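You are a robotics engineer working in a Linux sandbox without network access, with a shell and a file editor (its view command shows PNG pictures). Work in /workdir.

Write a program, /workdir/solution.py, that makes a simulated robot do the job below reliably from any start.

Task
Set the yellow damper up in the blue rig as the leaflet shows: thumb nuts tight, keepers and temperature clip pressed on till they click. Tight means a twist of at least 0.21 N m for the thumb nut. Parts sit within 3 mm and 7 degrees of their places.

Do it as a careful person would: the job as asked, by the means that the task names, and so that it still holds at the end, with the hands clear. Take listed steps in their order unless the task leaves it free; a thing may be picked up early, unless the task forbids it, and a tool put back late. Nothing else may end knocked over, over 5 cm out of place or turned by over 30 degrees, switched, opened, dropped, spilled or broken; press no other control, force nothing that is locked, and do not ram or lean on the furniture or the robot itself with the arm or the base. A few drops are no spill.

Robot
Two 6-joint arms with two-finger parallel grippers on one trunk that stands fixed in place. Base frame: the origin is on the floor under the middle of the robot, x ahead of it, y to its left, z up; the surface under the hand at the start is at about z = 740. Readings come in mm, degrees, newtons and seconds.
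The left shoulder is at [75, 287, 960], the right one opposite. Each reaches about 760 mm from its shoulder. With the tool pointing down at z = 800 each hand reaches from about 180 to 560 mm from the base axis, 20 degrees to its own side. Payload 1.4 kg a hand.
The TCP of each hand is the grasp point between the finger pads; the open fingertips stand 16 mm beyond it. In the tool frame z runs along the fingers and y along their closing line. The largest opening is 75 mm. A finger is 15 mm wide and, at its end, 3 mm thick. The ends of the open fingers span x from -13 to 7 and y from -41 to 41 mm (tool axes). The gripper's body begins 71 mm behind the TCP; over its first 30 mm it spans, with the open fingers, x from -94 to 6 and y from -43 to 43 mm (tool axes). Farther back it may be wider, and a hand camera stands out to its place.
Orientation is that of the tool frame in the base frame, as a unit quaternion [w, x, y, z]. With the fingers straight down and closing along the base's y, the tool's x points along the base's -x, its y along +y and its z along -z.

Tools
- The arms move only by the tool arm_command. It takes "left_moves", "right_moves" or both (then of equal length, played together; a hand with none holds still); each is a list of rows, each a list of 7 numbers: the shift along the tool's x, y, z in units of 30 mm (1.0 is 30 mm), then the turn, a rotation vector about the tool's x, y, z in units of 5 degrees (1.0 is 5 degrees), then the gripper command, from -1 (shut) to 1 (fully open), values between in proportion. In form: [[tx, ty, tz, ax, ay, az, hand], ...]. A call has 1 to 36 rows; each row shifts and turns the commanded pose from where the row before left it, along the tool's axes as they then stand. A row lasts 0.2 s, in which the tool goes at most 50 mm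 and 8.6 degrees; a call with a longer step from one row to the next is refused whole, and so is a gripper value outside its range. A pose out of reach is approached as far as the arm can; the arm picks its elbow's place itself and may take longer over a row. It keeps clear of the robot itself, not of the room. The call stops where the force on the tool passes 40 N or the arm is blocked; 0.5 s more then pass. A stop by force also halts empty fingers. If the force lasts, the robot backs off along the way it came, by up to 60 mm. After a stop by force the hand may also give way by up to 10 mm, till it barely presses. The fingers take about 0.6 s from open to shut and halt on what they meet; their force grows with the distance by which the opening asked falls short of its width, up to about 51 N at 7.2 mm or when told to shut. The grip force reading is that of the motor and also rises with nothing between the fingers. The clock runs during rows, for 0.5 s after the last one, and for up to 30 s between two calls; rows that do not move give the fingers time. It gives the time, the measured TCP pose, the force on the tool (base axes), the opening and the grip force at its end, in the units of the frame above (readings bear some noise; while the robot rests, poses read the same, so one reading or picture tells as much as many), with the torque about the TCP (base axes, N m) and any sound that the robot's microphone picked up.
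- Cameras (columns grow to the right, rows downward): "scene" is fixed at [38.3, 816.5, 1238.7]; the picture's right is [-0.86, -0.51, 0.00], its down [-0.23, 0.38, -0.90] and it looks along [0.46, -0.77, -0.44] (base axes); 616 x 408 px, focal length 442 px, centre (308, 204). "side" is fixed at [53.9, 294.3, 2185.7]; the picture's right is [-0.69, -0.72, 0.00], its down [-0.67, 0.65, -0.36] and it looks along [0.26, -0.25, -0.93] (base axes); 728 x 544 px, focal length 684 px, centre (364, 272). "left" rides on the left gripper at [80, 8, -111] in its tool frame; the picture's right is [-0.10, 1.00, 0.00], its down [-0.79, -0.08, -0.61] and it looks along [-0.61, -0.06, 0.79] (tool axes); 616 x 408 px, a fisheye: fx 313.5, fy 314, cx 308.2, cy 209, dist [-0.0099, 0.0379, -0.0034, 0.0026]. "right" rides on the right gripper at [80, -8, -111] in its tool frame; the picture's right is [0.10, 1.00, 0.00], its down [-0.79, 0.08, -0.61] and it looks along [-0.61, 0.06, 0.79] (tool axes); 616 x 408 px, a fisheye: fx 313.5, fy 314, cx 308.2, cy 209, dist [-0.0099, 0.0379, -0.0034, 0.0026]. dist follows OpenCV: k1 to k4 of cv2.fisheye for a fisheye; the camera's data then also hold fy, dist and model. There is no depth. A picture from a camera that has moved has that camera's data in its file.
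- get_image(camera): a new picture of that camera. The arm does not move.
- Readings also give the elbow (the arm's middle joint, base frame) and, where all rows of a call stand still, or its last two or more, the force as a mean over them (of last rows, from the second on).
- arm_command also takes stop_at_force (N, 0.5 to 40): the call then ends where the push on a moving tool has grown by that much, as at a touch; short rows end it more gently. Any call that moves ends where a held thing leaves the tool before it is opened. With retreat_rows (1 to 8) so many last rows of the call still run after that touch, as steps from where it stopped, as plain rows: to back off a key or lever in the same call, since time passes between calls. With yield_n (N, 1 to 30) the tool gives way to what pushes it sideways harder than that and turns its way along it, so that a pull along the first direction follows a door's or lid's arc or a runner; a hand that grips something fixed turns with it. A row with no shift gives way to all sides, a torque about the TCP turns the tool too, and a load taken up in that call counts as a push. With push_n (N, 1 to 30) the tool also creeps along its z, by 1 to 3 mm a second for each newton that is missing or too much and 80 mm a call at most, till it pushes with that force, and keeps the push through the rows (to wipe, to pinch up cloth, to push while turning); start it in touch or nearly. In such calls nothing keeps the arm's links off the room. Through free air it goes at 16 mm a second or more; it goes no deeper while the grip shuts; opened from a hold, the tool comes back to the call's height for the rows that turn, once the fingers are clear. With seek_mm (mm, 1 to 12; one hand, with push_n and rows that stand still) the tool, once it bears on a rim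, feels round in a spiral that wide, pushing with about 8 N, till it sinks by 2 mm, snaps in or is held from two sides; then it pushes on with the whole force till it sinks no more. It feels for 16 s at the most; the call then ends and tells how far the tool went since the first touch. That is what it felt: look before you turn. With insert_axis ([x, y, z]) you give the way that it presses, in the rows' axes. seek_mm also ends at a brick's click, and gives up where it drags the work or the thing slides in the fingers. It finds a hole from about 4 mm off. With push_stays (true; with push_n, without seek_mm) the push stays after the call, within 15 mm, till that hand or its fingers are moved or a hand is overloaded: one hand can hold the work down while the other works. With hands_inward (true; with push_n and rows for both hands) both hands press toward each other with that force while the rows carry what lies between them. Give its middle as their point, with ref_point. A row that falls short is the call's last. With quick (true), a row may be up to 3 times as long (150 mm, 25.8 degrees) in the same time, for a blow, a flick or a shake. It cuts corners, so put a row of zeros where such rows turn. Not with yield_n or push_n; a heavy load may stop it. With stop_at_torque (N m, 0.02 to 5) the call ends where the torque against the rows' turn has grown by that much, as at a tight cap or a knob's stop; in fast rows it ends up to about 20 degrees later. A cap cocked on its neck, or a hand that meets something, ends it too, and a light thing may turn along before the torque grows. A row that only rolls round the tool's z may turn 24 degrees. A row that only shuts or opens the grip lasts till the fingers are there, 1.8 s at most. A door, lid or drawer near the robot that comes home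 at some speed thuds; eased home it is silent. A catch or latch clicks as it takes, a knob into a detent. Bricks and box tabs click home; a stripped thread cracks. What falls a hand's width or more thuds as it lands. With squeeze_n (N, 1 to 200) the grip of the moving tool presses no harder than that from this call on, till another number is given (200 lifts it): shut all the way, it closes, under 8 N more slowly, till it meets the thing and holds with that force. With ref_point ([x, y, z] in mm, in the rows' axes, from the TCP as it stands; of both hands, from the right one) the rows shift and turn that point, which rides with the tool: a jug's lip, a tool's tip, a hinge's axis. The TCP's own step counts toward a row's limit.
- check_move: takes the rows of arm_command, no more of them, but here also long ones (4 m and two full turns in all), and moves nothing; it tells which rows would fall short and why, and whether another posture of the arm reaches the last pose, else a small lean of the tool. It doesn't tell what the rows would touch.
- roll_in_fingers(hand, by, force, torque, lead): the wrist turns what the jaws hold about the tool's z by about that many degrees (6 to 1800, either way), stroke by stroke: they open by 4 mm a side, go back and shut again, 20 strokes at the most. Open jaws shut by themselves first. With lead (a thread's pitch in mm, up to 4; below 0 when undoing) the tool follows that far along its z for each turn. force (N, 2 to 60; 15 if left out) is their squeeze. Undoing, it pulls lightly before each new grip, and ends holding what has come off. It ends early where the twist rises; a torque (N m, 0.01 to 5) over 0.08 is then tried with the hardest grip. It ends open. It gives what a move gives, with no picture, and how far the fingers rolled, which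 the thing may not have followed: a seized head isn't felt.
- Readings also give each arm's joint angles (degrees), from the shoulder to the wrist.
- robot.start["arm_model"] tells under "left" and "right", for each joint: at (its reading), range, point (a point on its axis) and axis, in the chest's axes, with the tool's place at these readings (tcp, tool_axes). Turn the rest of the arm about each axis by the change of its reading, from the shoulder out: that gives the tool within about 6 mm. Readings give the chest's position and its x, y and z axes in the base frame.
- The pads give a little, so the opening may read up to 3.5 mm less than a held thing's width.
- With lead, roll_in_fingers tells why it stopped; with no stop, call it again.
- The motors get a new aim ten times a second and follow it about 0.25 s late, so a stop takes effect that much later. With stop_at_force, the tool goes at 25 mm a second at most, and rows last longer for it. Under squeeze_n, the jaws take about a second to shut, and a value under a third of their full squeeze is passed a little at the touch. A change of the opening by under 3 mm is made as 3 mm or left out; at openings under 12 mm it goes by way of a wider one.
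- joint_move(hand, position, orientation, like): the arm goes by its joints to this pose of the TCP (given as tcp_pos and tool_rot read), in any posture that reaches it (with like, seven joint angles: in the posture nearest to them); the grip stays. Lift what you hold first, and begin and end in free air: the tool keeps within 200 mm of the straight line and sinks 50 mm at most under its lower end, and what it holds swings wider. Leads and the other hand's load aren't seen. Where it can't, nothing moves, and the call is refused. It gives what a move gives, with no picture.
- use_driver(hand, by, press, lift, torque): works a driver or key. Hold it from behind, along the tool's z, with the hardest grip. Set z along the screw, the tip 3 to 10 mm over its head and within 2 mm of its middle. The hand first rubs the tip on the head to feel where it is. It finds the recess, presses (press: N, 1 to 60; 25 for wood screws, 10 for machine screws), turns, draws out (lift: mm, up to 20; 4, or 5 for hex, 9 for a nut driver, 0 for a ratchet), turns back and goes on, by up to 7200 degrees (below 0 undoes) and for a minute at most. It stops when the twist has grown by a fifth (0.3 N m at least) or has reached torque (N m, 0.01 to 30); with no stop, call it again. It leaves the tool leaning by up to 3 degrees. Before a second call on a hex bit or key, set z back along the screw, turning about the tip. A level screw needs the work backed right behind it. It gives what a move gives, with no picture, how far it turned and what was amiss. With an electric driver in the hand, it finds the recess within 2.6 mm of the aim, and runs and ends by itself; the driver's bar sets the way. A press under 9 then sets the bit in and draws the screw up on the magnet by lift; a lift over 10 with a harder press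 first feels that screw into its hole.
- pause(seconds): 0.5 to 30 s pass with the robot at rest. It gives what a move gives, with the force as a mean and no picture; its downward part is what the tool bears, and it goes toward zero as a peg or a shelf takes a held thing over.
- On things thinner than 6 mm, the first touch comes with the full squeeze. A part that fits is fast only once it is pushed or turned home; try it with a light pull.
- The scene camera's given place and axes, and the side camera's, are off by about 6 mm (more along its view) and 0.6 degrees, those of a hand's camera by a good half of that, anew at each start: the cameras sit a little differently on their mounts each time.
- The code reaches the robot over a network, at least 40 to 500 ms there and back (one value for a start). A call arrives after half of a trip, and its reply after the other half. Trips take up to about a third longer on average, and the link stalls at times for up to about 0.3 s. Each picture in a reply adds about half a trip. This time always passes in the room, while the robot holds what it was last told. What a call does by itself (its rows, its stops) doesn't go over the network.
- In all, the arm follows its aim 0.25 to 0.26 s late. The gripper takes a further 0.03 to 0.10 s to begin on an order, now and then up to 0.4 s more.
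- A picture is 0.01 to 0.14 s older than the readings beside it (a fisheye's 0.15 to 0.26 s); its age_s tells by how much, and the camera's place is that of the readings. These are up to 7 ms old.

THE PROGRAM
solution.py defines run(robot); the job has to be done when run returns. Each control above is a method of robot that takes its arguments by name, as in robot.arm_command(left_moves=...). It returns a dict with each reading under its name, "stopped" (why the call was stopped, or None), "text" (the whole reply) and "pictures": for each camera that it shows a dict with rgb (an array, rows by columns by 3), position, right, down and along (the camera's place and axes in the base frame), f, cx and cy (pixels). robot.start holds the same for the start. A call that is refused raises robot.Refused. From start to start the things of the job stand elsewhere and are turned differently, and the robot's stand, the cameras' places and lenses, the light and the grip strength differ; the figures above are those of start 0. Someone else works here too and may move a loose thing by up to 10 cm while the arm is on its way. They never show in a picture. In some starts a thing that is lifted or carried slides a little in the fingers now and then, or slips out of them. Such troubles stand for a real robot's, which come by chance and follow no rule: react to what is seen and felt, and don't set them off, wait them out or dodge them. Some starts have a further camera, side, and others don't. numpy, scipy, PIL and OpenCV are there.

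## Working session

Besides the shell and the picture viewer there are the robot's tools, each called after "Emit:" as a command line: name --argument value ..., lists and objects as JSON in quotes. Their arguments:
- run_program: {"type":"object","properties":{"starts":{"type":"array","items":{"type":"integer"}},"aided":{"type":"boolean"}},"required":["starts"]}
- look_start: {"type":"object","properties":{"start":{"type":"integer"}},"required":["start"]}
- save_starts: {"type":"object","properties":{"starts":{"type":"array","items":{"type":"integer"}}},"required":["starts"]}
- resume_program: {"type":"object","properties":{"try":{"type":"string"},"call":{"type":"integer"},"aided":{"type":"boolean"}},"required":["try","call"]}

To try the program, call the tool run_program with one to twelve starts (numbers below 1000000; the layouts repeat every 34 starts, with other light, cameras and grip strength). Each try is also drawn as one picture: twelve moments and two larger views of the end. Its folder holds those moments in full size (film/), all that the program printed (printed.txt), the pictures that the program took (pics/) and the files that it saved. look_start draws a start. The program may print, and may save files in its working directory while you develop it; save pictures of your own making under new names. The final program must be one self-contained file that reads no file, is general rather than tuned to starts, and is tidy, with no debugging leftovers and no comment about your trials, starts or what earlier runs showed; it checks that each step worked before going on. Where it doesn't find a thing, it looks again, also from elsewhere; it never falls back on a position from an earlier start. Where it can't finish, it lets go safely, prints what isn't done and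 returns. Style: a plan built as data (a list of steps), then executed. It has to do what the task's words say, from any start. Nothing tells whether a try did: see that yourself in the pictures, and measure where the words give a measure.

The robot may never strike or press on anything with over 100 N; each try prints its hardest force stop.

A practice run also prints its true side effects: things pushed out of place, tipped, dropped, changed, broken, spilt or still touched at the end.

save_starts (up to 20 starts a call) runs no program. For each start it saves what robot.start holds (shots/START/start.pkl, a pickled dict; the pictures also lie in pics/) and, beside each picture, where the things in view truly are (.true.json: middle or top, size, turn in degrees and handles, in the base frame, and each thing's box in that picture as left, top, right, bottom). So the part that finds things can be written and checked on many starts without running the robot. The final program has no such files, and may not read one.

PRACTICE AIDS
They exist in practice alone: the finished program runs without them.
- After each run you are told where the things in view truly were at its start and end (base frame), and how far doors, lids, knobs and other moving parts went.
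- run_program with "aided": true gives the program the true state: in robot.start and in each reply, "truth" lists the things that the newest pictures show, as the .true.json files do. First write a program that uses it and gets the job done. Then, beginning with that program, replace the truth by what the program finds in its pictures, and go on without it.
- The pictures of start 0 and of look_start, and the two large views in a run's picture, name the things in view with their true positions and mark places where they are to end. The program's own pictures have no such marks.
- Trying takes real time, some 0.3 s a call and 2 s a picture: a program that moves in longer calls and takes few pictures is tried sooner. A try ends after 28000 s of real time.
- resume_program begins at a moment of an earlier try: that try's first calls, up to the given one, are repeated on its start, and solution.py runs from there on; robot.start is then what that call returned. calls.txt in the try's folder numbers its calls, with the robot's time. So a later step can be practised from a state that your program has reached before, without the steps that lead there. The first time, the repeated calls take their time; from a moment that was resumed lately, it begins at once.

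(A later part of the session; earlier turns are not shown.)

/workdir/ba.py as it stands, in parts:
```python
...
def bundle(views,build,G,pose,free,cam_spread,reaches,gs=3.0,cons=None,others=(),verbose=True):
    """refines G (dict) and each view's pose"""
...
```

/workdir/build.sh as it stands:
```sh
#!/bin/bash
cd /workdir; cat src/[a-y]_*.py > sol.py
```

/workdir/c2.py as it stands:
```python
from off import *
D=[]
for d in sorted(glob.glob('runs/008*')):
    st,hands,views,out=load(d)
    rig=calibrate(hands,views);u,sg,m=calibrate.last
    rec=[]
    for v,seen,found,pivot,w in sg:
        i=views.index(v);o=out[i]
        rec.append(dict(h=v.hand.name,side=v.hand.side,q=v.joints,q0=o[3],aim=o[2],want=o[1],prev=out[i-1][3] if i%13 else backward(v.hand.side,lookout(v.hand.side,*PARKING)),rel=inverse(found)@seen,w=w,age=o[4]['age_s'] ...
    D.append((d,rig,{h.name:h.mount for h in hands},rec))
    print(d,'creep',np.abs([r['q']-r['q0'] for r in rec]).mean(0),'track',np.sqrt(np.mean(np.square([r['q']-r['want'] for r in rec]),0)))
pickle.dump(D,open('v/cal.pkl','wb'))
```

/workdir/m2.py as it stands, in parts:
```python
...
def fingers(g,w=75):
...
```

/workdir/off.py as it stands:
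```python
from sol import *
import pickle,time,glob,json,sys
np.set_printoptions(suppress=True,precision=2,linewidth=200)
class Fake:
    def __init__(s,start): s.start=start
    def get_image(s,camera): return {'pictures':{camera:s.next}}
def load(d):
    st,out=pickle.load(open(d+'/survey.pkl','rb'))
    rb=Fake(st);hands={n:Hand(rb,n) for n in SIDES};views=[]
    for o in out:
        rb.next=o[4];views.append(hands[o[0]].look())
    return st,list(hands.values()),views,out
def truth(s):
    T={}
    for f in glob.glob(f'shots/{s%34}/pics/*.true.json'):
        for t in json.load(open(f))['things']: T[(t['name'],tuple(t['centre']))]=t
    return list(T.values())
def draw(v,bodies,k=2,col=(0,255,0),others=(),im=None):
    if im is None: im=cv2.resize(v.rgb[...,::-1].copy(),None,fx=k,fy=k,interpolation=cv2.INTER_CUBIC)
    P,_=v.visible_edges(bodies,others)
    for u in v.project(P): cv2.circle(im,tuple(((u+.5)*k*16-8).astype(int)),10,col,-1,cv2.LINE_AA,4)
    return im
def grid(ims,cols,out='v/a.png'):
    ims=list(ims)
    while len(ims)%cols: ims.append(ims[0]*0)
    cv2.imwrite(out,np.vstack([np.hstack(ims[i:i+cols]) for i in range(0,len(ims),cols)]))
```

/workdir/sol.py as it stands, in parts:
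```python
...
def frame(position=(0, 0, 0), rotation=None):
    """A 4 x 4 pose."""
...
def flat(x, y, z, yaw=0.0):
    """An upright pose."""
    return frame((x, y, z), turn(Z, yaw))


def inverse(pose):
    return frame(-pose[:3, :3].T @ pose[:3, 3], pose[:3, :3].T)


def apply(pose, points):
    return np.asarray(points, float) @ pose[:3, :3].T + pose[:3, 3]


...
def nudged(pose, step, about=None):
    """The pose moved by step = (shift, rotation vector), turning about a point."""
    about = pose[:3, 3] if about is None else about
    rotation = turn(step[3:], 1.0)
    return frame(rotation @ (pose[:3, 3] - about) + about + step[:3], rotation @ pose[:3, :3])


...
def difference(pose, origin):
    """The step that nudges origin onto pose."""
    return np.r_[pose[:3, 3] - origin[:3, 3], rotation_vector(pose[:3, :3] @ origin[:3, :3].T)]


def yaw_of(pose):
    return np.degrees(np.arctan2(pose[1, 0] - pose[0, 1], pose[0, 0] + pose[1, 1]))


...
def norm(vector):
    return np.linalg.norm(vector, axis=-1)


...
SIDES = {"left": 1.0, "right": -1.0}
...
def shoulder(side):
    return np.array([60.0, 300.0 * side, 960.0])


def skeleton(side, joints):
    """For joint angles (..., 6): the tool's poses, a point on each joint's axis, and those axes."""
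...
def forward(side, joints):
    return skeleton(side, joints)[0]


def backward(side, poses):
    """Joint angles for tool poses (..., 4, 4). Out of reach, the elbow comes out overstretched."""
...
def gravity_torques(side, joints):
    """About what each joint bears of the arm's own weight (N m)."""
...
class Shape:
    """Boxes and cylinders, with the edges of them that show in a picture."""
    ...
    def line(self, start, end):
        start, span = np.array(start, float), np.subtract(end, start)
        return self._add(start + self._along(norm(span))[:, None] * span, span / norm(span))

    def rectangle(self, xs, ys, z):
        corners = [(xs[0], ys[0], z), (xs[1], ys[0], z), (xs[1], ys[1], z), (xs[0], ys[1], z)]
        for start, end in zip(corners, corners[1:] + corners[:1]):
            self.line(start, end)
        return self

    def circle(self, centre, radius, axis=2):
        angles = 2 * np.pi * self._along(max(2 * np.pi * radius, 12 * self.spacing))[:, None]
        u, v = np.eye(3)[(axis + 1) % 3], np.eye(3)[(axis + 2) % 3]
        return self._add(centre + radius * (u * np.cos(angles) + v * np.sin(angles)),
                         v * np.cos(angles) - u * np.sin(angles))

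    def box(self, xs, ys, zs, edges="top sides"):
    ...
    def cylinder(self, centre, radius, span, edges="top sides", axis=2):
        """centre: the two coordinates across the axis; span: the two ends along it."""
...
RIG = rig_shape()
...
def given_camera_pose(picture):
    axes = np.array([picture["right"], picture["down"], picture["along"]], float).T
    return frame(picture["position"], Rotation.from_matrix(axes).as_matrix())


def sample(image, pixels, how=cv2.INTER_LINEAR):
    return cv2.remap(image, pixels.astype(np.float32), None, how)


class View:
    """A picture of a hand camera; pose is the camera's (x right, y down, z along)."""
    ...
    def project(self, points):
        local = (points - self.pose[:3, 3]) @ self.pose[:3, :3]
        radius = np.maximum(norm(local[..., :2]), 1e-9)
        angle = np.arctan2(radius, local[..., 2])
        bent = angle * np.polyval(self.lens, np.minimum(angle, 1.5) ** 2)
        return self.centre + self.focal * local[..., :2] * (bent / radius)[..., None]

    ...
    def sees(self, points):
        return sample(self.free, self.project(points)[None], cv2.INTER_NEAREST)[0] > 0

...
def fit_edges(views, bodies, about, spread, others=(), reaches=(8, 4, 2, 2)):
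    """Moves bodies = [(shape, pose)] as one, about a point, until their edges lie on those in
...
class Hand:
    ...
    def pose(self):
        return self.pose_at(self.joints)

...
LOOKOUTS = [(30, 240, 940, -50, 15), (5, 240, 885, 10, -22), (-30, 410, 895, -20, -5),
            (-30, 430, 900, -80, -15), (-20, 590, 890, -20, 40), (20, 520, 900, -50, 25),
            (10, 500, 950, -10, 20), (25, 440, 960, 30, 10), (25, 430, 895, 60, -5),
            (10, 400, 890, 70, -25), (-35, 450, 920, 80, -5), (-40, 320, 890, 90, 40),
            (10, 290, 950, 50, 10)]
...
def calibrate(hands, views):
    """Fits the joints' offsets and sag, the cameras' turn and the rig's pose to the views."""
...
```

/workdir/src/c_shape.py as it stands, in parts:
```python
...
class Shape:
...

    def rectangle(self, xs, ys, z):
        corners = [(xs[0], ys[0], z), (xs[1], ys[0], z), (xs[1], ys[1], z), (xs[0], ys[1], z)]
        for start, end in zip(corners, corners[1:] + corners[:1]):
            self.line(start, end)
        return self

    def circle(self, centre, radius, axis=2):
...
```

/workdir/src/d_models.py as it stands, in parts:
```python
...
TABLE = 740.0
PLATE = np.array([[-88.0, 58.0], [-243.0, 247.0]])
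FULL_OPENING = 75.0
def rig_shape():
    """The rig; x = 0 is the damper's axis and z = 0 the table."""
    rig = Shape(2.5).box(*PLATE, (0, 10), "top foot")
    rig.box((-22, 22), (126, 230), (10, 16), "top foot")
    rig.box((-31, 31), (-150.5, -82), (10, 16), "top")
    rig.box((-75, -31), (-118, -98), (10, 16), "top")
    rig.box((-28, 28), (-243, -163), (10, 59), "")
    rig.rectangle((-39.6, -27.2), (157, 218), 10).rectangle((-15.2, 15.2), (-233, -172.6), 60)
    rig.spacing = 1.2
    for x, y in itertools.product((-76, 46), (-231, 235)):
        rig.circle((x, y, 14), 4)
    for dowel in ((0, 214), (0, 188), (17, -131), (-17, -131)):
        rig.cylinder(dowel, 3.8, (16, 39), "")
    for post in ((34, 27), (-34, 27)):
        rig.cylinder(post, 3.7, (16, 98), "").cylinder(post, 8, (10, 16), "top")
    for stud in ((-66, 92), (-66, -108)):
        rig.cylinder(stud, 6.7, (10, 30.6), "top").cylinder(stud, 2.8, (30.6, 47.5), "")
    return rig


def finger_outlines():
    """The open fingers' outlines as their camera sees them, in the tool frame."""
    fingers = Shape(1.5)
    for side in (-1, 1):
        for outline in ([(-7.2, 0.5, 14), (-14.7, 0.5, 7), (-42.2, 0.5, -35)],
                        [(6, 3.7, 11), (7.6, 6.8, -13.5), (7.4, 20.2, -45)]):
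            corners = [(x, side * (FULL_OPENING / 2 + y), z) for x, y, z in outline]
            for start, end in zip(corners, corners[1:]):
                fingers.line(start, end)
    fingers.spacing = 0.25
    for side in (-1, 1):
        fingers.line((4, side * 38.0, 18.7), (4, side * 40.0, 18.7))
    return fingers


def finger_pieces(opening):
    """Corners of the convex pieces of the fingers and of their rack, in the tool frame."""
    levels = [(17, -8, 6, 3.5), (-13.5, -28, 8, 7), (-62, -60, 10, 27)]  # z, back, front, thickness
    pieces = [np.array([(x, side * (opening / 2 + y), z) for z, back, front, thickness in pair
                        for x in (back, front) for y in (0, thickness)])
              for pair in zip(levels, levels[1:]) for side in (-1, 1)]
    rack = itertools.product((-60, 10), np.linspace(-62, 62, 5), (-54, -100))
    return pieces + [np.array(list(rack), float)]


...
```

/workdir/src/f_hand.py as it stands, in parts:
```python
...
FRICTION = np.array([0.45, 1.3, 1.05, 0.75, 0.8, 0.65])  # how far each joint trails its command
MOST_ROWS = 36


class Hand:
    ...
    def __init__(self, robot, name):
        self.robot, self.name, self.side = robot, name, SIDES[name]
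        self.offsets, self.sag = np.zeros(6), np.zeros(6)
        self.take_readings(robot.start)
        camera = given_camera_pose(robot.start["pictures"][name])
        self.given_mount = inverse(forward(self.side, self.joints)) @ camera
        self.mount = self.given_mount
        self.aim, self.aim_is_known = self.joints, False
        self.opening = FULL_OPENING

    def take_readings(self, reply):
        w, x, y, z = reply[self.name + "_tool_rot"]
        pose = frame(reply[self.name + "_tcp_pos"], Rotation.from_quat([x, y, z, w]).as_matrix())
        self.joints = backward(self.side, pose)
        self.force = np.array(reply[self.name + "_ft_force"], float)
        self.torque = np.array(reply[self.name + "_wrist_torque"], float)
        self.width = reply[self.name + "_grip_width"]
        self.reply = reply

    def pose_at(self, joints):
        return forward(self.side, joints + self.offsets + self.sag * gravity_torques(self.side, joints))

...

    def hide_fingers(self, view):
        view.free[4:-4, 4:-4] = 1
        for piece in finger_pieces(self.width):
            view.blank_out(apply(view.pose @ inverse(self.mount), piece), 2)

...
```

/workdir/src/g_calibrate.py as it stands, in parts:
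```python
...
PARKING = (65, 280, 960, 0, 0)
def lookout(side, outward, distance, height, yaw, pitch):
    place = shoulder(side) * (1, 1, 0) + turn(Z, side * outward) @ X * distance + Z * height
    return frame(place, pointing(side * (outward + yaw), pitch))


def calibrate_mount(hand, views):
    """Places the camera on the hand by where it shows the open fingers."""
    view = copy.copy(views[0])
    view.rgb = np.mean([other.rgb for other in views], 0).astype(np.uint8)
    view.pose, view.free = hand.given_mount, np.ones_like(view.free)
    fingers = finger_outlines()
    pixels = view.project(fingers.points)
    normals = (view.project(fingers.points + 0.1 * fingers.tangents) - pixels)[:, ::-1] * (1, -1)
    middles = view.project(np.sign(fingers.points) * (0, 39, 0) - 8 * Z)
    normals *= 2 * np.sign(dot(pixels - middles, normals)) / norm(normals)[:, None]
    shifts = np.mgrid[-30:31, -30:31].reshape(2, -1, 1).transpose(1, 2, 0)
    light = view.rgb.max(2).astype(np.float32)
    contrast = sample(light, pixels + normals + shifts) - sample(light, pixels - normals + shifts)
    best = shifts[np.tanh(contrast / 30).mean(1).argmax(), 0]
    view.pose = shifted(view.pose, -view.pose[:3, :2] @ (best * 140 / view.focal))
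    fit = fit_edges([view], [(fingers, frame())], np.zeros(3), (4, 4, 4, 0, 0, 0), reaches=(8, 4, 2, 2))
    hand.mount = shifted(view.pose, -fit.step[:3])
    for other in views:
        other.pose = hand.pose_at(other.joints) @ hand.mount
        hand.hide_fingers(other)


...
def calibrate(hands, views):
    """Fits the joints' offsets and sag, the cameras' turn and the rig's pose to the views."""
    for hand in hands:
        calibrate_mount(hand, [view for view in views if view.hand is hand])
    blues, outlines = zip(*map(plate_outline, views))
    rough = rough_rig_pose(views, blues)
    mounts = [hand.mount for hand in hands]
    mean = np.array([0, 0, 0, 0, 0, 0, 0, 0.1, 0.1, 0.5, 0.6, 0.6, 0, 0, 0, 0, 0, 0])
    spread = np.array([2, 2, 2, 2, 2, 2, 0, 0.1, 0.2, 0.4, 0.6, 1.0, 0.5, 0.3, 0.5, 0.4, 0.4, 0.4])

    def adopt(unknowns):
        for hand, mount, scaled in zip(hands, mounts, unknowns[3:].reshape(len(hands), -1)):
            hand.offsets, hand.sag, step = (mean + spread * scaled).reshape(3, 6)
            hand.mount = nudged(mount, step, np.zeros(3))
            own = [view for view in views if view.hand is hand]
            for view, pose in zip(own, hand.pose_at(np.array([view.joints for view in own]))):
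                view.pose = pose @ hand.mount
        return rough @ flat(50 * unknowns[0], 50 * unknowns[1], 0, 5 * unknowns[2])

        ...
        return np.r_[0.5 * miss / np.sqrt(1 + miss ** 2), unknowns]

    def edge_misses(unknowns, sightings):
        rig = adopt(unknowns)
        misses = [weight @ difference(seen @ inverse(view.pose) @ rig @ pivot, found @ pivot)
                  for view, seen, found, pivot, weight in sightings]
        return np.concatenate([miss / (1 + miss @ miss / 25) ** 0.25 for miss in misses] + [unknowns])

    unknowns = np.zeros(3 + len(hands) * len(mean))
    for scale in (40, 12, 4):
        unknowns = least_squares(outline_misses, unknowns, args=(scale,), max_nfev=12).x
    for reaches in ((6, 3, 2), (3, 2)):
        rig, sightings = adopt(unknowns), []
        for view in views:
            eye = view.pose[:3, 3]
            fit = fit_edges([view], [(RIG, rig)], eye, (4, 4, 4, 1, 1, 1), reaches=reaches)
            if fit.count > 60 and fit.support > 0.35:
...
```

```bash
cd /workdir; cat > t0.py <<'E'
from off import *
st,hands,views,out=load('runs/008_start12');rig=calibrate(hands,views)
ims=[]
for i,P in [(2,(-60,-110,15)),(2,(0,27,15)),(6,(-70,200,10)),(4,(30,200,10)),(16,(-60,-110,15)),(10,(0,-130,15)),(9,(0,200,15)),(19,(-60,-220,15))]:
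    v=views[i];f=fit_edges([v],[(RIG,rig)],v.pose[:3,3],(4,4,4,1,1,1),reaches=(4,2,2));r=nudged(rig,f.step,v.pose[:3,3])
    u=v.project(apply(r,[P]))[0];k=5;w=92
    u=np.clip(u,w/2,[616-w/2,408-w/2]).astype(int)
    im=draw(v,[(RIG,r)],k)
    ims.append(im[(u[1]-w//2)*k:(u[1]+w//2)*k,(u[0]-w//2)*k:(u[0]+w//2)*k])
grid(ims,4)
E
OMP_NUM_THREADS=1 python t0.py
```

```text
(no output)
```

View /workdir/v/a.png

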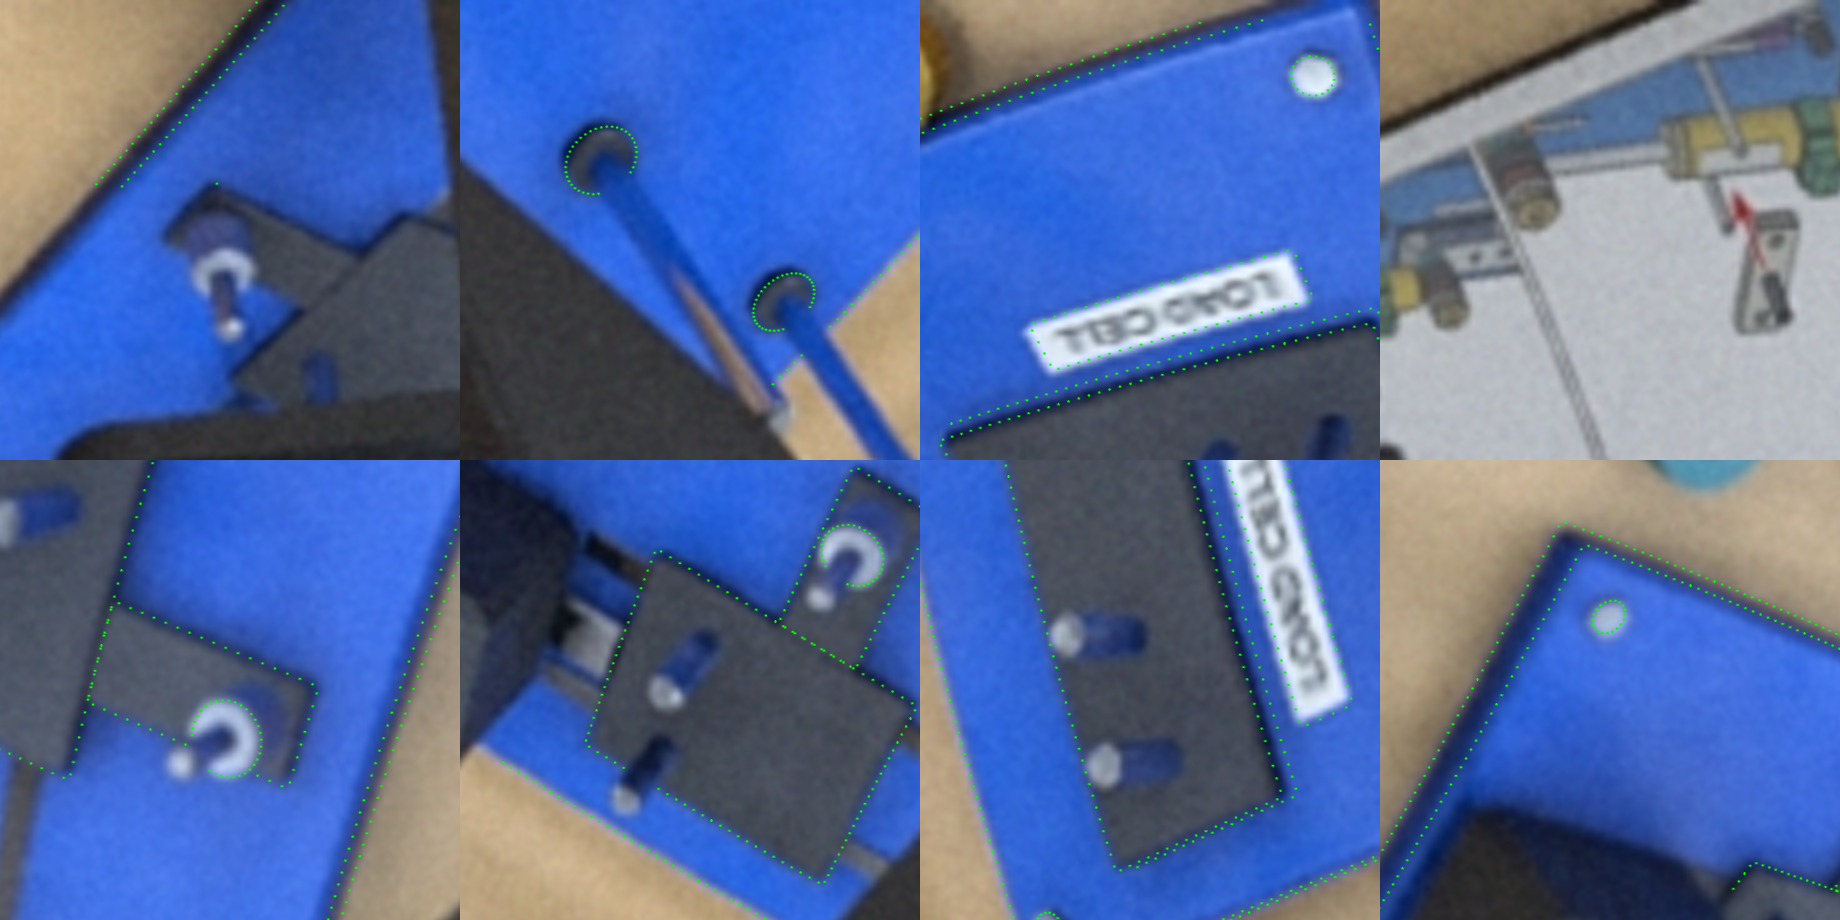

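```bash
cd /workdir; python - <<'E'
s=open('src/d_models.py').read()
a=s.index('    rack = itertools');b=s.index('RIG = ')
s=s[:a]+'''    return pieces + [np.array(list(itertools.product((-60, 10), (y, y + 25), (-56, -100))), float)
                     for y in np.arange(-62.5, 60, 25)]


'''+s[b:]
open('src/d_models.py','w').write(s)
E
./build.sh; cat > g6.py <<'E'
from off import *
from ba import bundle
V=[]
for d in sorted(glob.glob('runs/008*')):
    st,hands,views,out=load(d);rig=calibrate(hands,views);u,sg,m=calibrate.last
    for v,seen,found,pivot,w in sg:
        v.pose=inverse(found)@seen;V.append(v)
pickle.dump(V,open('v/rigviews.pkl','wb'))
E
OMP_NUM_THREADS=1 python g6.py; cat > g7.py <<'E'
from off import *
from ba import bundle
V=pickle.load(open('v/rigviews.pkl','rb'))
G=dict(px0=-86,px1=57,py0=-242,py1=246,pz=10,b=.5,p0=-1, ax=22,ay0=126,ay1=230,az=16, lx0=-40,lx1=-27,ly0=157,ly1=218,lz=10.3,
 cx=31,cy0=-150.5,cy1=-82,cz=16,bx0=-75,by0=-118,by1=-98,bz=16,boltx0=-76,boltx1=46,bolty=235,bolty0=-231,boltz=14,boltr=4,
 d1=214,d2=188,dr=2.9,dz=39,e=17,ey=-131,ez=39,postx=34,posty=27,postr=2.9,postz=98,colr=8,colz=16,sx=-66,sy1=92,sy2=-108,sr=6.7,sz=30.6,tr=2.2,tz=47.5,mx=15.2,my0=-233,my1=-172.6,mz=60)
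def rig(g):
    s=Shape(2.5);b=g['b']
    s.box((g['px0'],g['px1']),(g['py0'],g['py1']),(g['p0'],g['pz']),'top')
    s.rectangle((g['px0']-b,g['px1']+b),(g['py0']-b,g['py1']+b),g['p0'])
    s.box((-g['ax'],g['ax']),(g['ay0'],g['ay1']),(g['pz'],g['az']),'top foot')
    s.rectangle((g['lx0'],g['lx1']),(g['ly0'],g['ly1']),g['lz'])
    s.box((-g['cx'],g['cx']),(g['cy0'],g['cy1']),(g['pz'],g['cz']),'top')
    s.box((g['bx0'],-31),(g['by0'],g['by1']),(g['pz'],g['bz']),'')
    s.line((g['bx0'],g['by0'],g['bz']),(-33,g['by0'],g['bz'])).line((g['bx0'],g['by1'],g['bz']),(-33,g['by1'],g['bz'])).line((g['bx0'],g['by0'],g['bz']),(g['bx0'],g['by1'],g['bz']))
    s.box((-28,28),(-243,-163),(10,g['mz']-1),'')
    s.rectangle((-g['mx'],g['mx']),(g['my0'],g['my1']),g['mz'])
    s.spacing=1.2
    for x in (g['boltx0'],g['boltx1']):
        for y in (g['bolty0'],g['bolty']): s.circle((x,y,g['boltz']),g['boltr'])
    for c,z in (((0,g['d1']),g['dz']),((0,g['d2']),g['dz']),((g['e'],g['ey']),g['ez']),((-g['e'],g['ey']),g['ez'])):
        s.cylinder(c,4,(16,z-1.5),'').circle((*c,z),g['dr'])
    for x in (-1,1):
        c=(x*g['postx'],g['posty'])
        s.cylinder(c,4,(g['colz'],g['postz']-1.5),'').circle((*c,g['postz']),g['postr']).cylinder(c,g['colr'],(g['pz'],g['colz']),'top')
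    for y in (g['sy1'],g['sy2']):
        s.cylinder((g['sx'],y),g['sr'],(g['pz'],g['sz']),'top').cylinder((g['sx'],y),3,(g['sz'],g['tz']-1),'').circle((g['sx'],y,g['tz']),g['tr'])
    return s
if __name__=='__main__':
    free=[k for k in G if k not in('az','posty')]
    for it in range(3):
        G=bundle(V,rig,G,frame(),free,[5,5,5,1,1,1],(2,2),gs=1.0,cons=[({'d1':1,'d2':1,'ey':-2},664)],verbose=it==2)
    pickle.dump((G,[v.pose for v in V]),open('v/G2.pkl','wb'))
E
time OMP_NUM_THREADS=1 python g7.py
```

```text
support 0.752 px0=-88.05(0.04) px1=57.89(0.04) py0=-242.92(0.11) py1=247.52(0.08) pz=10.06(0.05) b=-0.66(0.65) p0=-0.60(0.40) ax=22.32(0.03) ay0=125.96(0.07) ay1=230.35(0.09) lx0=-40.27(0.05) lx1=-27.73(0.05) ly0=156.79(0.12) ly1=217.41(0.12) lz=12.33(0.08) cx=31.37(0.03) cy0=-150.10(0.08) cy1=-81.71(0.06) cz=16.31(0.06) bx0=-75.34(0.07) by0=-118.08(0.07) by1=-97.58(0.07) bz=16.48(0.08) boltx0=-75.92(0.06) boltx1=46.19(0.07) bolty=235.29(0.09) bolty0=-230.75(0.11) boltz=14.61(0.07) boltr=4.12(0.03) d1=214.14(0.09) d2=188.11(0.09) dr=3.67(0.03) dz=39.27(0.08) e=17.02(0.05) ey=-130.88(0.06) ez=39.21(0.07) postx=34.04(0.03) postr=3.75(0.04) postz=98.50(0.08) colr=8.15(0.02) colz=15.88(0.06) sx=-65.77(0.05) sy1=91.96(0.07) sy2=-107.69(0.07) sr=6.67(0.03) sz=31.00(0.07) tr=2.30(0.04) tz=48.33(0.09) mx=15.28(0.03) my0=-233.01(0.11) my1=-172.40(0.09) mz=60.33(0.07)
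real	0m6.666s
user	0m6.472s
sys	0m0.171s
```

```bash
cd /workdir; python - <<'E'
s=open('g7.py').read()
s=s.replace("pz=10,b=.5,p0=-1,","pz=10.5,nx=-87.5,nz=12,fx=-88,p0=0,tz0=12,")
s=s.replace("""    s=Shape(2.5);b=g['b']
    s.box((g['px0'],g['px1']),(g['py0'],g['py1']),(g['p0'],g['pz']),'top')
    s.rectangle((g['px0']-b,g['px1']+b),(g['py0']-b,g['py1']+b),g['p0'])
    s.box((-g['ax'],g['ax']),(g['ay0'],g['ay1']),(g['pz'],g['az']),'top foot')
""","""    s=Shape(2.5)
    s.box((-87,57),(-242,246),(0,10),'')
    s.line((g['nx'],-240,g['nz']),(g['nx'],244,g['nz'])).line((g['fx'],-240,g['p0']),(g['fx'],244,g['p0'])).line((g['px1'],-240,g['pz']),(g['px1'],244,g['pz']))
    for y in (g['py0'],g['py1']): s.line((-85,y,g['pz']),(55,y,g['pz']))
    s.box((-g['ax'],g['ax']),(g['ay0'],g['ay1']),(g['tz0'],g['az']),'top')
""").replace("('az','posty')","('az','posty','px0','tz0')").replace("lz=10.3","lz=12.3")
open('g7.py','w').write(s)
E
OMP_NUM_THREADS=1 python g7.py; cat > t0.py <<'E'
from g7 import *
G,P=pickle.load(open('v/G2.pkl','rb'));S=rig(G)
for v,p in zip(V,P): v.pose=p
ims=[];rng=np.random.default_rng(3)
for Q in [(-88,-100,5),(-88,100,5),(-80,240,10),(-80,-240,10),(50,240,10),(0,200,15),(0,-120,15),(-66,92,25)]:
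    Q=np.array([Q],float);c=[v for v in V if v.sees(Q+[[0,0,0],[15,15,0],[-15,-15,0]]).all() and norm(v.pose[:3,3]-Q[0])<300]
    v=c[rng.integers(len(c))]
    u=v.project(Q)[0];k=5;w=92
    u=np.clip(u,w/2,[616-w/2,408-w/2]).astype(int)
    im=draw(v,[(S,frame())],k)
    ims.append(im[(u[1]-w//2)*k:(u[1]+w//2)*k,(u[0]-w//2)*k:(u[0]+w//2)*k])
grid(ims,4)
E
python t0.py
```

```text
support 0.771 px1=58.12(0.05) py0=-243.07(0.11) py1=247.44(0.08) pz=10.05(0.06) nx=-87.99(0.04) nz=9.85(0.08) fx=-87.59(0.04) p0=-0.05(0.08) ax=22.52(0.03) ay0=125.69(0.07) ay1=230.46(0.09) lx0=-40.12(0.05) lx1=-27.58(0.05) ly0=156.82(0.12) ly1=217.34(0.12) lz=12.32(0.08) cx=31.40(0.03) cy0=-150.17(0.08) cy1=-81.76(0.06) cz=16.42(0.06) bx0=-75.27(0.07) by0=-118.11(0.07) by1=-97.64(0.07) bz=16.50(0.08) boltx0=-75.84(0.06) boltx1=46.36(0.07) bolty=235.18(0.09) bolty0=-230.88(0.11) boltz=14.63(0.07) boltr=4.12(0.03) d1=214.06(0.09) d2=188.05(0.09) dr=3.66(0.03) dz=39.36(0.08) e=17.05(0.05) ey=-130.94(0.06) ez=39.30(0.07) postx=34.04(0.03) postr=3.77(0.04) postz=98.65(0.08) colr=8.16(0.02) colz=16.04(0.06) sx=-65.76(0.04) sy1=92.03(0.07) sy2=-107.74(0.07) sr=6.67(0.03) sz=30.96(0.07) tr=2.30(0.04) tz=48.33(0.09) mx=15.29(0.03) my0=-233.14(0.11) my1=-172.50(0.09) mz=60.39(0.07)
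```

View /workdir/v/a.png

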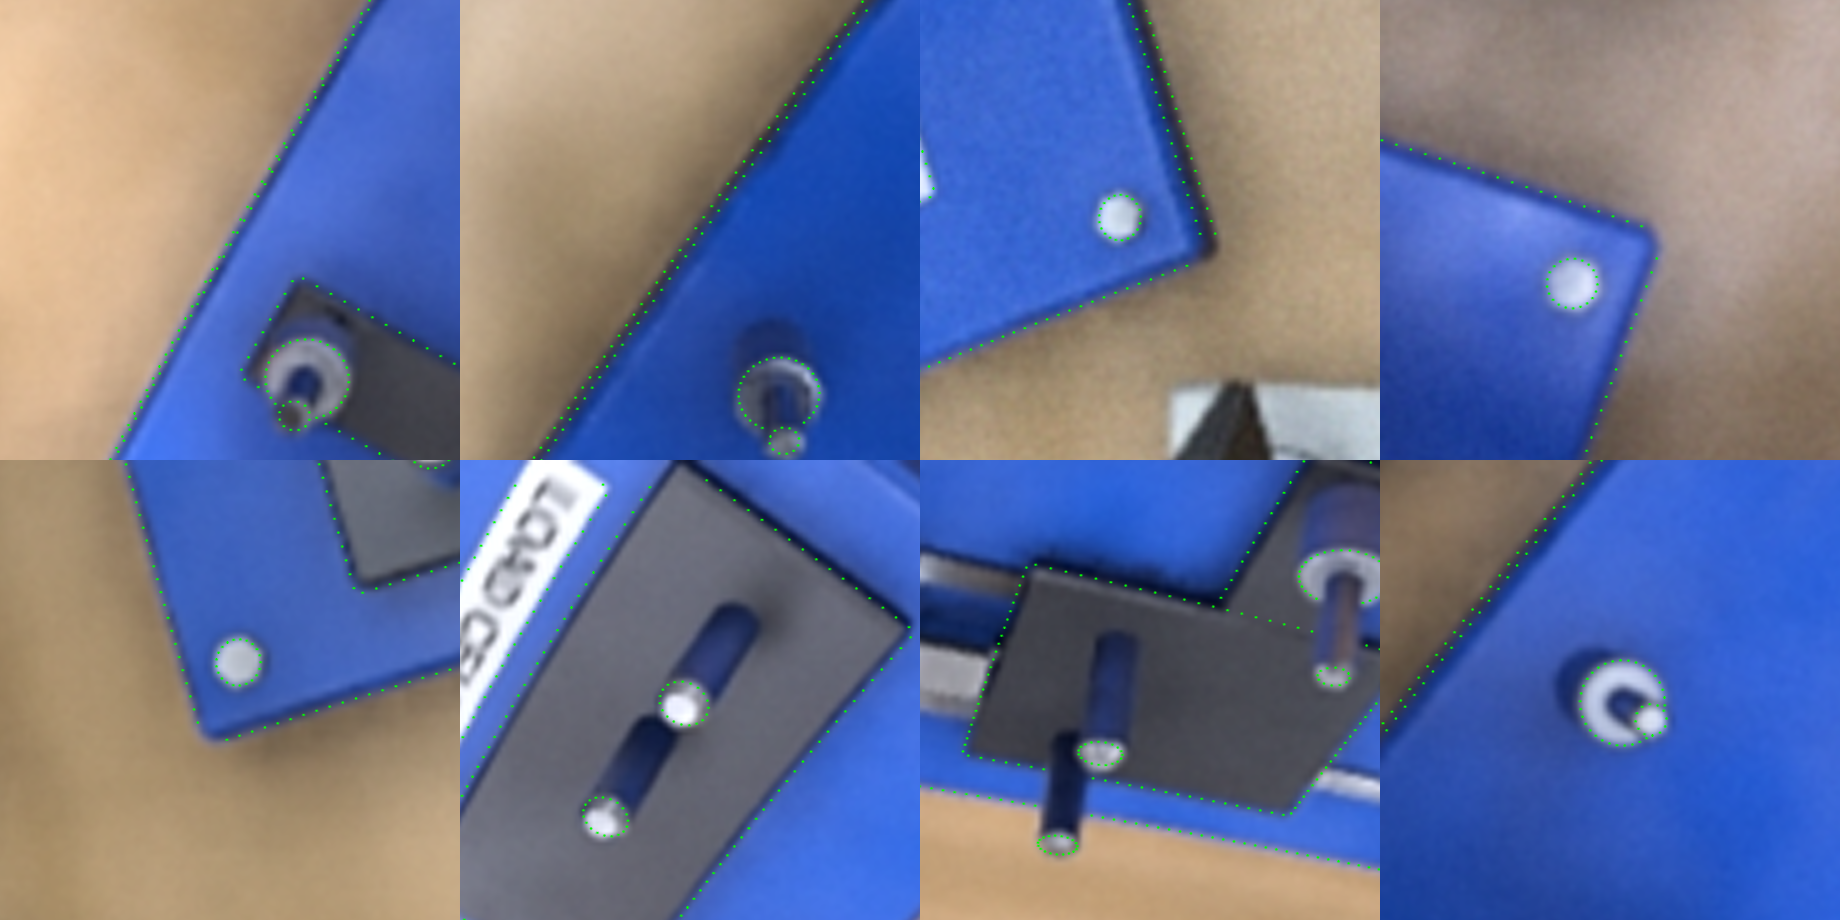

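```bash
cd /workdir; python - <<'E'
s=open('src/d_models.py').read()
a=s.index('    rig = Shape(2.5)');b=s.index('def finger_outlines')
s=s[:a]+'''    rig = Shape(2.5).box(*PLATE, (0, 10), "top foot")
    rig.box((-22.4, 22.4), (125.7, 230.4), (10, 16), "top")
    rig.box((-31.4, 31.4), (-150.2, -81.7), (10, 16.3), "top")
    rig.box((-75.3, -31), (-118.1, -97.7), (10, 16.3), "")
    rig.path([(-33, -118.1, 16.4), (-75.3, -118.1, 16.4), (-75.3, -97.7, 16.4), (-33, -97.7, 16.4)])
    rig.box((-28, 28), (-243, -163), (10, 59.5), "")
    rig.rectangle((-40.1, -27.6), (156.8, 217.3), 12.3).rectangle((-15.3, 15.3), (-233.1, -172.5), 60.4)
    rig.spacing = 1.2
    for x, y in itertools.product((-75.9, 46.3), (-230.9, 235.2)):
        rig.circle((x, y, 14.6), 4.1)
    for dowel in ((0, 214), (0, 188), (17, -131), (-17, -131)):
        rig.cylinder(dowel, 3.7, (16, 39.3), "top")
    for post in ((34, 27), (-34, 27)):
        rig.cylinder(post, 3.8, (16, 98.6), "top").cylinder(post, 8.1, (10, 16), "top")
    for stud in ((-66, 92), (-66, -108)):
        rig.cylinder(stud, 6.7, (10, 31), "top").cylinder(stud, 2.3, (31, 48.3), "top")
    return rig


'''+s[b:]
s=s.replace('''            corners = [(x, side * (FULL_OPENING / 2 + y), z) for x, y, z in outline]
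            for start, end in zip(corners, corners[1:]):
                fingers.line(start, end)
''','''            fingers.path([(x, side * (FULL_OPENING / 2 + y), z) for x, y, z in outline])
''').replace('[-243.0, 247.0]','[-243.0, 247.4]')
open('src/d_models.py','w').write(s)
s=open('src/c_shape.py').read()
s=s.replace('''    def rectangle(self, xs, ys, z):
        corners = [(xs[0], ys[0], z), (xs[1], ys[0], z), (xs[1], ys[1], z), (xs[0], ys[1], z)]
        for start, end in zip(corners, corners[1:] + corners[:1]):
            self.line(start, end)
        return self
''','''    def path(self, corners):
        for start, end in zip(corners, corners[1:]):
            self.line(start, end)
        return self

    def rectangle(self, xs, ys, z):
        return self.path([(xs[i], ys[j], z) for i, j in ((0, 0), (1, 0), (1, 1), (0, 1), (0, 0))])
''')
open('src/c_shape.py','w').write(s)
E
./build.sh; OMP_NUM_THREADS=1 python c2.py >/dev/null
cat > c5.py <<'E'
from off import *
D=pickle.load(open('v/cal.pkl','rb'))
# joint fit over all starts: shared terms + per-arm offsets, mount, sag
def run(shared,verbose=False):
    pre=[]
    for name,rig0,mounts,rec in D:
        for h,s in SIDES.items():
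            R=[r for r in rec if r['h']==h];q=np.array([r['q'] for r in R])
            pre.append((s,mounts[h],q,gravity_torques(s,q),np.sign(q-np.array([r['prev'] for r in R])),np.array([r['rel'] for r in R]),np.array([r['w'] for r in R]),rig0,R))
    def errs(k,sh,y,g):
        s,m,q,t,dr,rel,W,rig0,R=pre[k];S=dict(zip(shared,sh.reshape(-1,6)));z=np.zeros(6)
        qq=q+2*y[:6]+t*(y[6:12]*[0,.03,.06,.15,.25,.1]+S.get('sag',z)*.5)+dr*S.get('dir',z)*.3+np.tanh(t/.05)*S.get('lash',z)*.3+np.radians(q)*S.get('gain',z)+2*S.get('off',z)
        P=forward(s,qq)
        if 'link' in S:
            _,pts,ax=skeleton(s,qq);d=np.diff(pts,axis=1)[:,:4];d/=norm(d)[...,None]
            P[:,:3,3]+=np.einsum('j,njk->nk',S['link'][:4]*3,d)
        P=P@nudged(m,y[12:]*[.5,.3,.5,.4,.4,.4]+S.get('mount',z)*[3,3,3,.5,.5,.5]*[1,s,1,s,1,s],np.zeros(3))
        P=nudged(frame(),S.get('base',z)*[3,3,3,.5,.5,.5]*[1,s,1,s,1,s],shoulder(s))@P
        E=P@np.linalg.inv(rig0@flat(*(g[:2]*30),0,g[2]*3)@rel)
        c=P[:,:3,3];return np.c_[np.einsum('nij,nj->ni',E[:,:3,:3],c)+E[:,:3,3]-c,np.degrees(Rotation.from_matrix(E[:,:3,:3]).as_rotvec())]
    ns=6*len(shared);N=ns+18*12+18;x=np.zeros(N)
    for it in range(3):
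        H=np.eye(N);b=-x.copy();c=x@x/2;al=[]
        for k in range(12):
            idx=np.r_[:ns,ns+18*k:ns+18*k+18,ns+216+3*(k//2):ns+219+3*(k//2)]
            f=lambda v:np.einsum('nij,nj->ni',pre[k][6],errs(k,v[:ns],v[ns:ns+18],v[ns+18:])).ravel()
            r=f(x[idx]);J=np.array([(f(x[idx]+1e-4*e)-r)/1e-4 for e in np.eye(len(idx))]).T
            H[np.ix_(idx,idx)]+=J.T@J;b[idx]-=J.T@r;c+=r@r/2
            v=x[idx];s=pre[k][0];al+=[(rr['i']%13,e*[1,s,1,s,1,s]) for rr,e in zip(pre[k][8],errs(k,v[:ns],v[ns:ns+18],v[ns+18:]))]
        x+=np.linalg.solve(H,b)
    print(shared,'cost %.0f ev %.0f'%(c,c+.5*np.linalg.slogdet(H)[1]),'rms',np.sqrt(np.mean([e**2 for i,e in al],0)))
    if verbose:
        for n,v in zip(shared,x[:ns].reshape(-1,6)): print('   ',n,v)
        print('    rig yaw',[round(yaw_of(pre[2*k][7])+3*x[ns+218+3*k],2) for k in range(6)])
    return al
if __name__=='__main__':
  run(['sag']);al=run(['sag','dir'],True)
  for i in range(13):
    e=np.array([e for j,e in al if j==i])
    if len(e): print(i,LOOKOUTS[i],len(e),e.mean(0),e.std(0))
  for t in ('base','link','mount','gain','lash'): run(['sag','dir',t],True)
E
OMP_NUM_THREADS=1 python c5.py
```

```text
['sag'] cost 989 ev 1464 rms [1.44 1.18 1.33 0.25 0.32 0.17]
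['sag', 'dir'] cost 579 ev 1075 rms [1.34 0.97 1.04 0.22 0.28 0.11]
    sag [ 0.    0.09 -0.02  1.11  0.48  0.  ]
    dir [-0.52 -0.36 -0.06 -0.2  -0.07 -0.31]
    rig yaw [np.float64(1.53), np.float64(-0.31), np.float64(-1.71), np.float64(0.75), np.float64(-2.09), np.float64(1.16)]
0 (30, 240, 940, -50, 15) 12 [ 1.06 -0.31 -0.69  0.02  0.03 -0.1 ] [0.68 1.35 1.   0.11 0.11 0.07]
1 (5, 240, 885, 10, -22) 12 [-0.34  0.16  0.13  0.05 -0.   -0.13] [0.91 0.85 0.64 0.2  0.11 0.07]
2 (-30, 410, 895, -20, -5) 12 [ 0.61  1.    0.69 -0.25  0.21  0.01] [0.92 0.73 0.76 0.12 0.2  0.09]
3 (-30, 430, 900, -80, -15) 12 [ 1.99  1.3   0.24 -0.31  0.48  0.05] [0.73 0.74 0.99 0.11 0.17 0.07]
4 (-20, 590, 890, -20, 40) 12 [ 0.63 -0.25 -0.66 -0.31  0.31 -0.1 ] [0.96 0.61 0.72 0.14 0.2  0.11]
5 (20, 520, 900, -50, 25) 12 [ 1.34  0.17  0.13  0.03  0.24 -0.02] [0.69 0.53 0.91 0.1  0.1  0.07]
6 (10, 500, 950, -10, 20) 11 [ 1.43  0.96 -0.35  0.07  0.26 -0.08] [0.78 0.78 0.92 0.11 0.16 0.08]
7 (25, 440, 960, 30, 10) 4 [ 0.68  0.66 -1.35  0.31  0.12 -0.1 ] [0.74 0.43 0.67 0.17 0.17 0.05]
8 (25, 430, 895, 60, -5) 3 [-0.64 -0.27 -0.65  0.1  -0.03  0.06] [0.24 0.53 0.48 0.14 0.08 0.03]
9 (10, 400, 890, 70, -25) 8 [ 0.05  0.21  0.17 -0.04  0.12  0.05] [0.69 0.82 0.69 0.12 0.12 0.1 ]
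10 (-35, 450, 920, 80, -5) 12 [ 1.79  0.    1.13 -0.17  0.35  0.  ] [0.49 0.68 0.83 0.12 0.12 0.07]
11 (-40, 320, 890, 90, 40) 12 [-0.2   0.2   0.44 -0.06  0.02 -0.04] [0.43 0.55 0.9  0.07 0.09 0.07]
12 (10, 290, 950, 50, 10) 10 [ 0.89  0.37 -0.42  0.1   0.08 -0.03] [0.62 0.37 1.01 0.08 0.14 0.09]
['sag', 'dir', 'base'] cost 282 ev 789 rms [0.91 0.98 1.28 0.15 0.2  0.1 ]
    sag [0.   0.08 0.03 1.03 1.48 0.  ]
    dir [-0.54 -0.25 -0.13 -0.25 -0.28 -0.23]
    base [-0.04 -0.1  -1.59  0.   -1.63  0.13]
    rig yaw [np.float64(1.51), np.float64(-0.34), np.float64(-1.77), np.float64(0.73), np.float64(-2.11), np.float64(1.03)]
['sag', 'dir', 'link'] cost 526 ev 1031 rms [1.18 1.03 1.05 0.23 0.24 0.11]
    sag [0.   0.04 0.2  0.85 0.31 0.  ]
    dir [-0.52 -0.44 -0.11 -0.21 -0.13 -0.33]
    link [-2.3   0.36  1.12  0.11  0.    0.  ]
    rig yaw [np.float64(1.53), np.float64(-0.32), np.float64(-1.73), np.float64(0.73), np.float64(-2.11), np.float64(1.12)]
['sag', 'dir', 'mount'] cost 576 ev 1083 rms [1.35 0.95 1.05 0.21 0.28 0.11]
    sag [ 0.    0.09 -0.01  1.06  0.33  0.  ]
    dir [-0.53 -0.37 -0.06 -0.18 -0.09 -0.31]
    mount [ 0.04 -0.01 -0.19  0.02  0.14  0.36]
    rig yaw [np.float64(1.53), np.float64(-0.31), np.float64(-1.71), np.float64(0.75), np.float64(-2.09), np.float64(1.15)]
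['sag', 'dir', 'gain'] cost 553 ev 1066 rms [1.27 1.02 1.02 0.21 0.28 0.11]
    sag [ 0.   -0.14  0.17  1.48 -1.89  0.  ]
    dir [-0.55 -0.35 -0.07 -0.23 -0.07 -0.3 ]
    gain [ 0.02  1.1   0.19  0.42 -0.67 -0.03]
    rig yaw [np.float64(1.53), np.float64(-0.31), np.float64(-1.71), np.float64(0.75), np.float64(-2.09), np.float64(1.15)]
['sag', 'dir', 'lash'] cost 567 ev 1069 rms [1.31 0.97 1.01 0.22 0.28 0.1 ]
    sag [ 0.    0.1  -0.07  0.98 -0.41  0.  ]
    dir [-0.52 -0.36 -0.05 -0.24 -0.1  -0.31]
    lash [ 0.   -0.25  0.27  0.15  0.31  0.  ]
    rig yaw [np.float64(1.53), np.float64(-0.3), np.float64(-1.72), np.float64(0.74), np.float64(-2.09), np.float64(1.15)]
```

```bash
cd /workdir; python - <<'E'
s=open('src/f_hand.py').read()
s=s.replace('''MOST_ROWS = 36
''','''PLAY = np.array([0.16, 0.07, 0.04, 0.07, 0.08, 0.07])    # how far each link trails its motor
MOST_ROWS = 36
''')
s=s.replace('''        self.offsets, self.sag = np.zeros(6), np.zeros(6)
        self.take_readings(robot.start)
''','''        self.base, self.offsets, self.sag = frame(), np.zeros(6), np.zeros(6)
        self.joints = self.links = None
        self.take_readings(robot.start)
''')
s=s.replace('''        self.joints = backward(self.side, pose)
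        self.force''','''        self.take_pose(pose)
        self.force''')
a=s.index('    def pose_at');b=s.index('    def hide_fingers')
s=s[:a]+'''    def take_pose(self, pose):
        self.joints = backward(self.side, pose)
        self.links = np.clip(self.joints if self.links is None else self.links, self.joints - PLAY, self.joints + PLAY)

    def pose_at(self, links):
        return self.base @ forward(self.side, links + self.offsets + self.sag * gravity_torques(self.side, links))

    def joints_for(self, poses):
        joints = backward(self.side, inverse(self.base) @ poses) - self.offsets
        return joints - self.sag * gravity_torques(self.side, joints)

    @property
    def pose(self):
        return self.pose_at(self.links)

    def look(self):
        picture = self.robot.get_image(camera=self.name)["pictures"][self.name]
        self.take_pose(given_camera_pose(picture) @ inverse(self.given_mount))
        view = View(picture, self.pose @ self.mount)
        view.hand, view.links = self, self.links
        self.hide_fingers(view)
        return view

'''+s[b:]
open('src/f_hand.py','w').write(s)
s=open('src/g_calibrate.py').read()
s=s.replace('other.joints','other.links').replace('view.joints','view.links')
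a=s.index('    mean = np.array');b=s.index('    def adopt')
s=s[:a]+'''    mean = np.array([[0, 0, 0, 0, 0, 0], [0, 0.04, 0.02, 0.5, 0.7, 0.6],
                     [0, 0, 0, 0, 0, 0], [0, 0, -4.8, 0, -0.8, 0]])
    spread = np.array([[2, 2, 2, 2, 2, 2], [0, 0.03, 0.06, 0.15, 0.25, 0],
                       [0.5, 0.3, 0.5, 0.4, 0.4, 0.4], [3, 3, 2, 0.2, 0.25, 0]])

'''+s[b:]
s=s.replace('''        for hand, mount, scaled in zip(hands, mounts, unknowns[3:].reshape(len(hands), -1)):
            hand.offsets, hand.sag, step = (mean + spread * scaled).reshape(3, 6)
            hand.mount = nudged(mount, step, np.zeros(3))
''','''        for hand, mount, scaled in zip(hands, mounts, unknowns[3:].reshape(-1, *mean.shape)):
            hand.offsets, hand.sag, mount_step, base_step = mean + spread * scaled
            hand.mount = nudged(mount, mount_step, np.zeros(3))
            hand.base = nudged(frame(), base_step, shoulder(hand.side))
''').replace('len(hands) * len(mean)','len(hands) * mean.size')
open('src/g_calibrate.py','w').write(s)
s=open('off.py').read()
s=s.replace("        rb.next=o[4];","        if len(views)%13==0: hands[o[0]].links=backward(SIDES[o[0]],lookout(SIDES[o[0]],*PARKING))\n        rb.next=o[4];")
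open('off.py','w').write(s)
E
./build.sh; cat > t0.py <<'E'
from off import *
ims=[]
for d in sorted(glob.glob('runs/008*')):
    st,hands,views,out=load(d);t=time.process_time()
    rig=calibrate(hands,views);u,sg,m=calibrate.last
    print(d,'t %.1f'%(time.process_time()-t),rig[:2,3],yaw_of(rig).round(2),len(sg),'rms',np.sqrt((m[:6*len(sg)]**2).mean()).round(2))
    for h in hands: print('  ',h.offsets,difference(nudged(frame(),np.zeros(6)) ,frame())[:0],difference(h.base@frame(shoulder(h.side)),frame(shoulder(h.side))))
    pickle.dump((rig,[(h.base,h.offsets,h.sag,h.mount) for h in hands]),open(d+'/cal.pkl','wb'))
    g=np.stack(np.meshgrid(np.arange(330,-380,-1.5),np.arange(640,-640,-1.5),14,indexing='ij'),-1)[:,:,0];g=apply(rig,g)
    acc=0;wt=0
    for v in views:
        u=v.project(g);dd=norm(g-v.pose[:3,3]);c=(v.pose[2,3]-754)/dd
        w=sample(v.free,u,cv2.INTER_NEAREST)*((300/dd)**2*c)**3
        acc=acc+w[...,None]*sample(v.rgb,u);wt=wt+w
    im=(acc/(wt[...,None]+1e-9)).astype(np.uint8)[...,::-1].copy()
    for t in truth(int(d.split('start')[1])):
        p=apply(inverse(rig),t['centre']);cv2.circle(im,(int((640-p[1])/1.5),int((330-p[0])/1.5)),2,(255,0,255),-1)
    ims.append(im)
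grid(ims,2)
E
OMP_NUM_THREADS=1 python t0.py
```

```text
runs/008_start0 t 4.5 [526.37  -9.46] 1.39 22 rms 0.65
   [-1.07 -0.07  0.04 -1.01  1.72  1.21] [] [ 0.57  0.51 -3.54 -0.05 -0.67  0.  ]
   [ 1.26 -0.32 -1.23 -3.19 -0.68  0.2 ] [] [-0.61 -0.55 -6.58  0.08 -0.65  0.  ]
runs/008_start12 t 4.7 [611.47  75.15] -0.36 24 rms 0.58
   [ 0.07  0.9  -0.81  1.02 -0.49 -3.21] [] [-0.1  -1.54 -4.82  0.04 -1.29  0.  ]
   [-0.5   0.78 -0.62  2.06  0.24  0.32] [] [ 0.15  1.58 -4.25  0.09 -1.02  0.  ]
runs/008_start19 t 4.6 [513.95 116.37] -1.61 22 rms 0.61
   [ 1.14  0.38 -0.9  -0.31 -1.64 -2.06] [] [-0.85  2.44 -4.06  0.1  -0.82  0.  ]
   [-2.3   0.88 -0.29  3.38 -1.59  4.66] [] [ 0.86 -2.4  -5.53 -0.18 -1.04  0.  ]
runs/008_start22 t 4.1 [511.47  81.42] 0.56 22 rms 0.55
   [-1.62  0.38 -0.31  2.08 -2.75 -1.65] [] [ 0.53 -0.72 -5.89  0.12 -0.79  0.  ]
   [ 0.51  0.16 -0.4   0.34  0.22 -0.42] [] [-0.48  0.74 -5.02  0.   -0.62  0.  ]
runs/008_start27 t 4.4 [461.03  63.61] -1.96 21 rms 0.52
   [ 2.14  0.15 -0.37 -0.84  1.18  0.27] [] [-0.97 -1.9  -4.21 -0.09 -0.87  0.  ]
   [-1.75 -0.04  0.08  4.18  1.04 -2.07] [] [ 0.98  1.95 -6.47 -0.04 -0.79  0.  ]
runs/008_start3 t 3.9 [462.25 186.18] 0.94 21 rms 0.54
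   [-0.51  0.02 -0.15  1.33  1.82 -1.52] [] [ 0.35 -0.92 -5.85  0.01 -0.84  0.  ]
   [ 0.87 -0.11 -0.51 -0.93 -0.19 -0.36] [] [-0.34  0.89 -5.02 -0.02 -0.67  0.  ]
```

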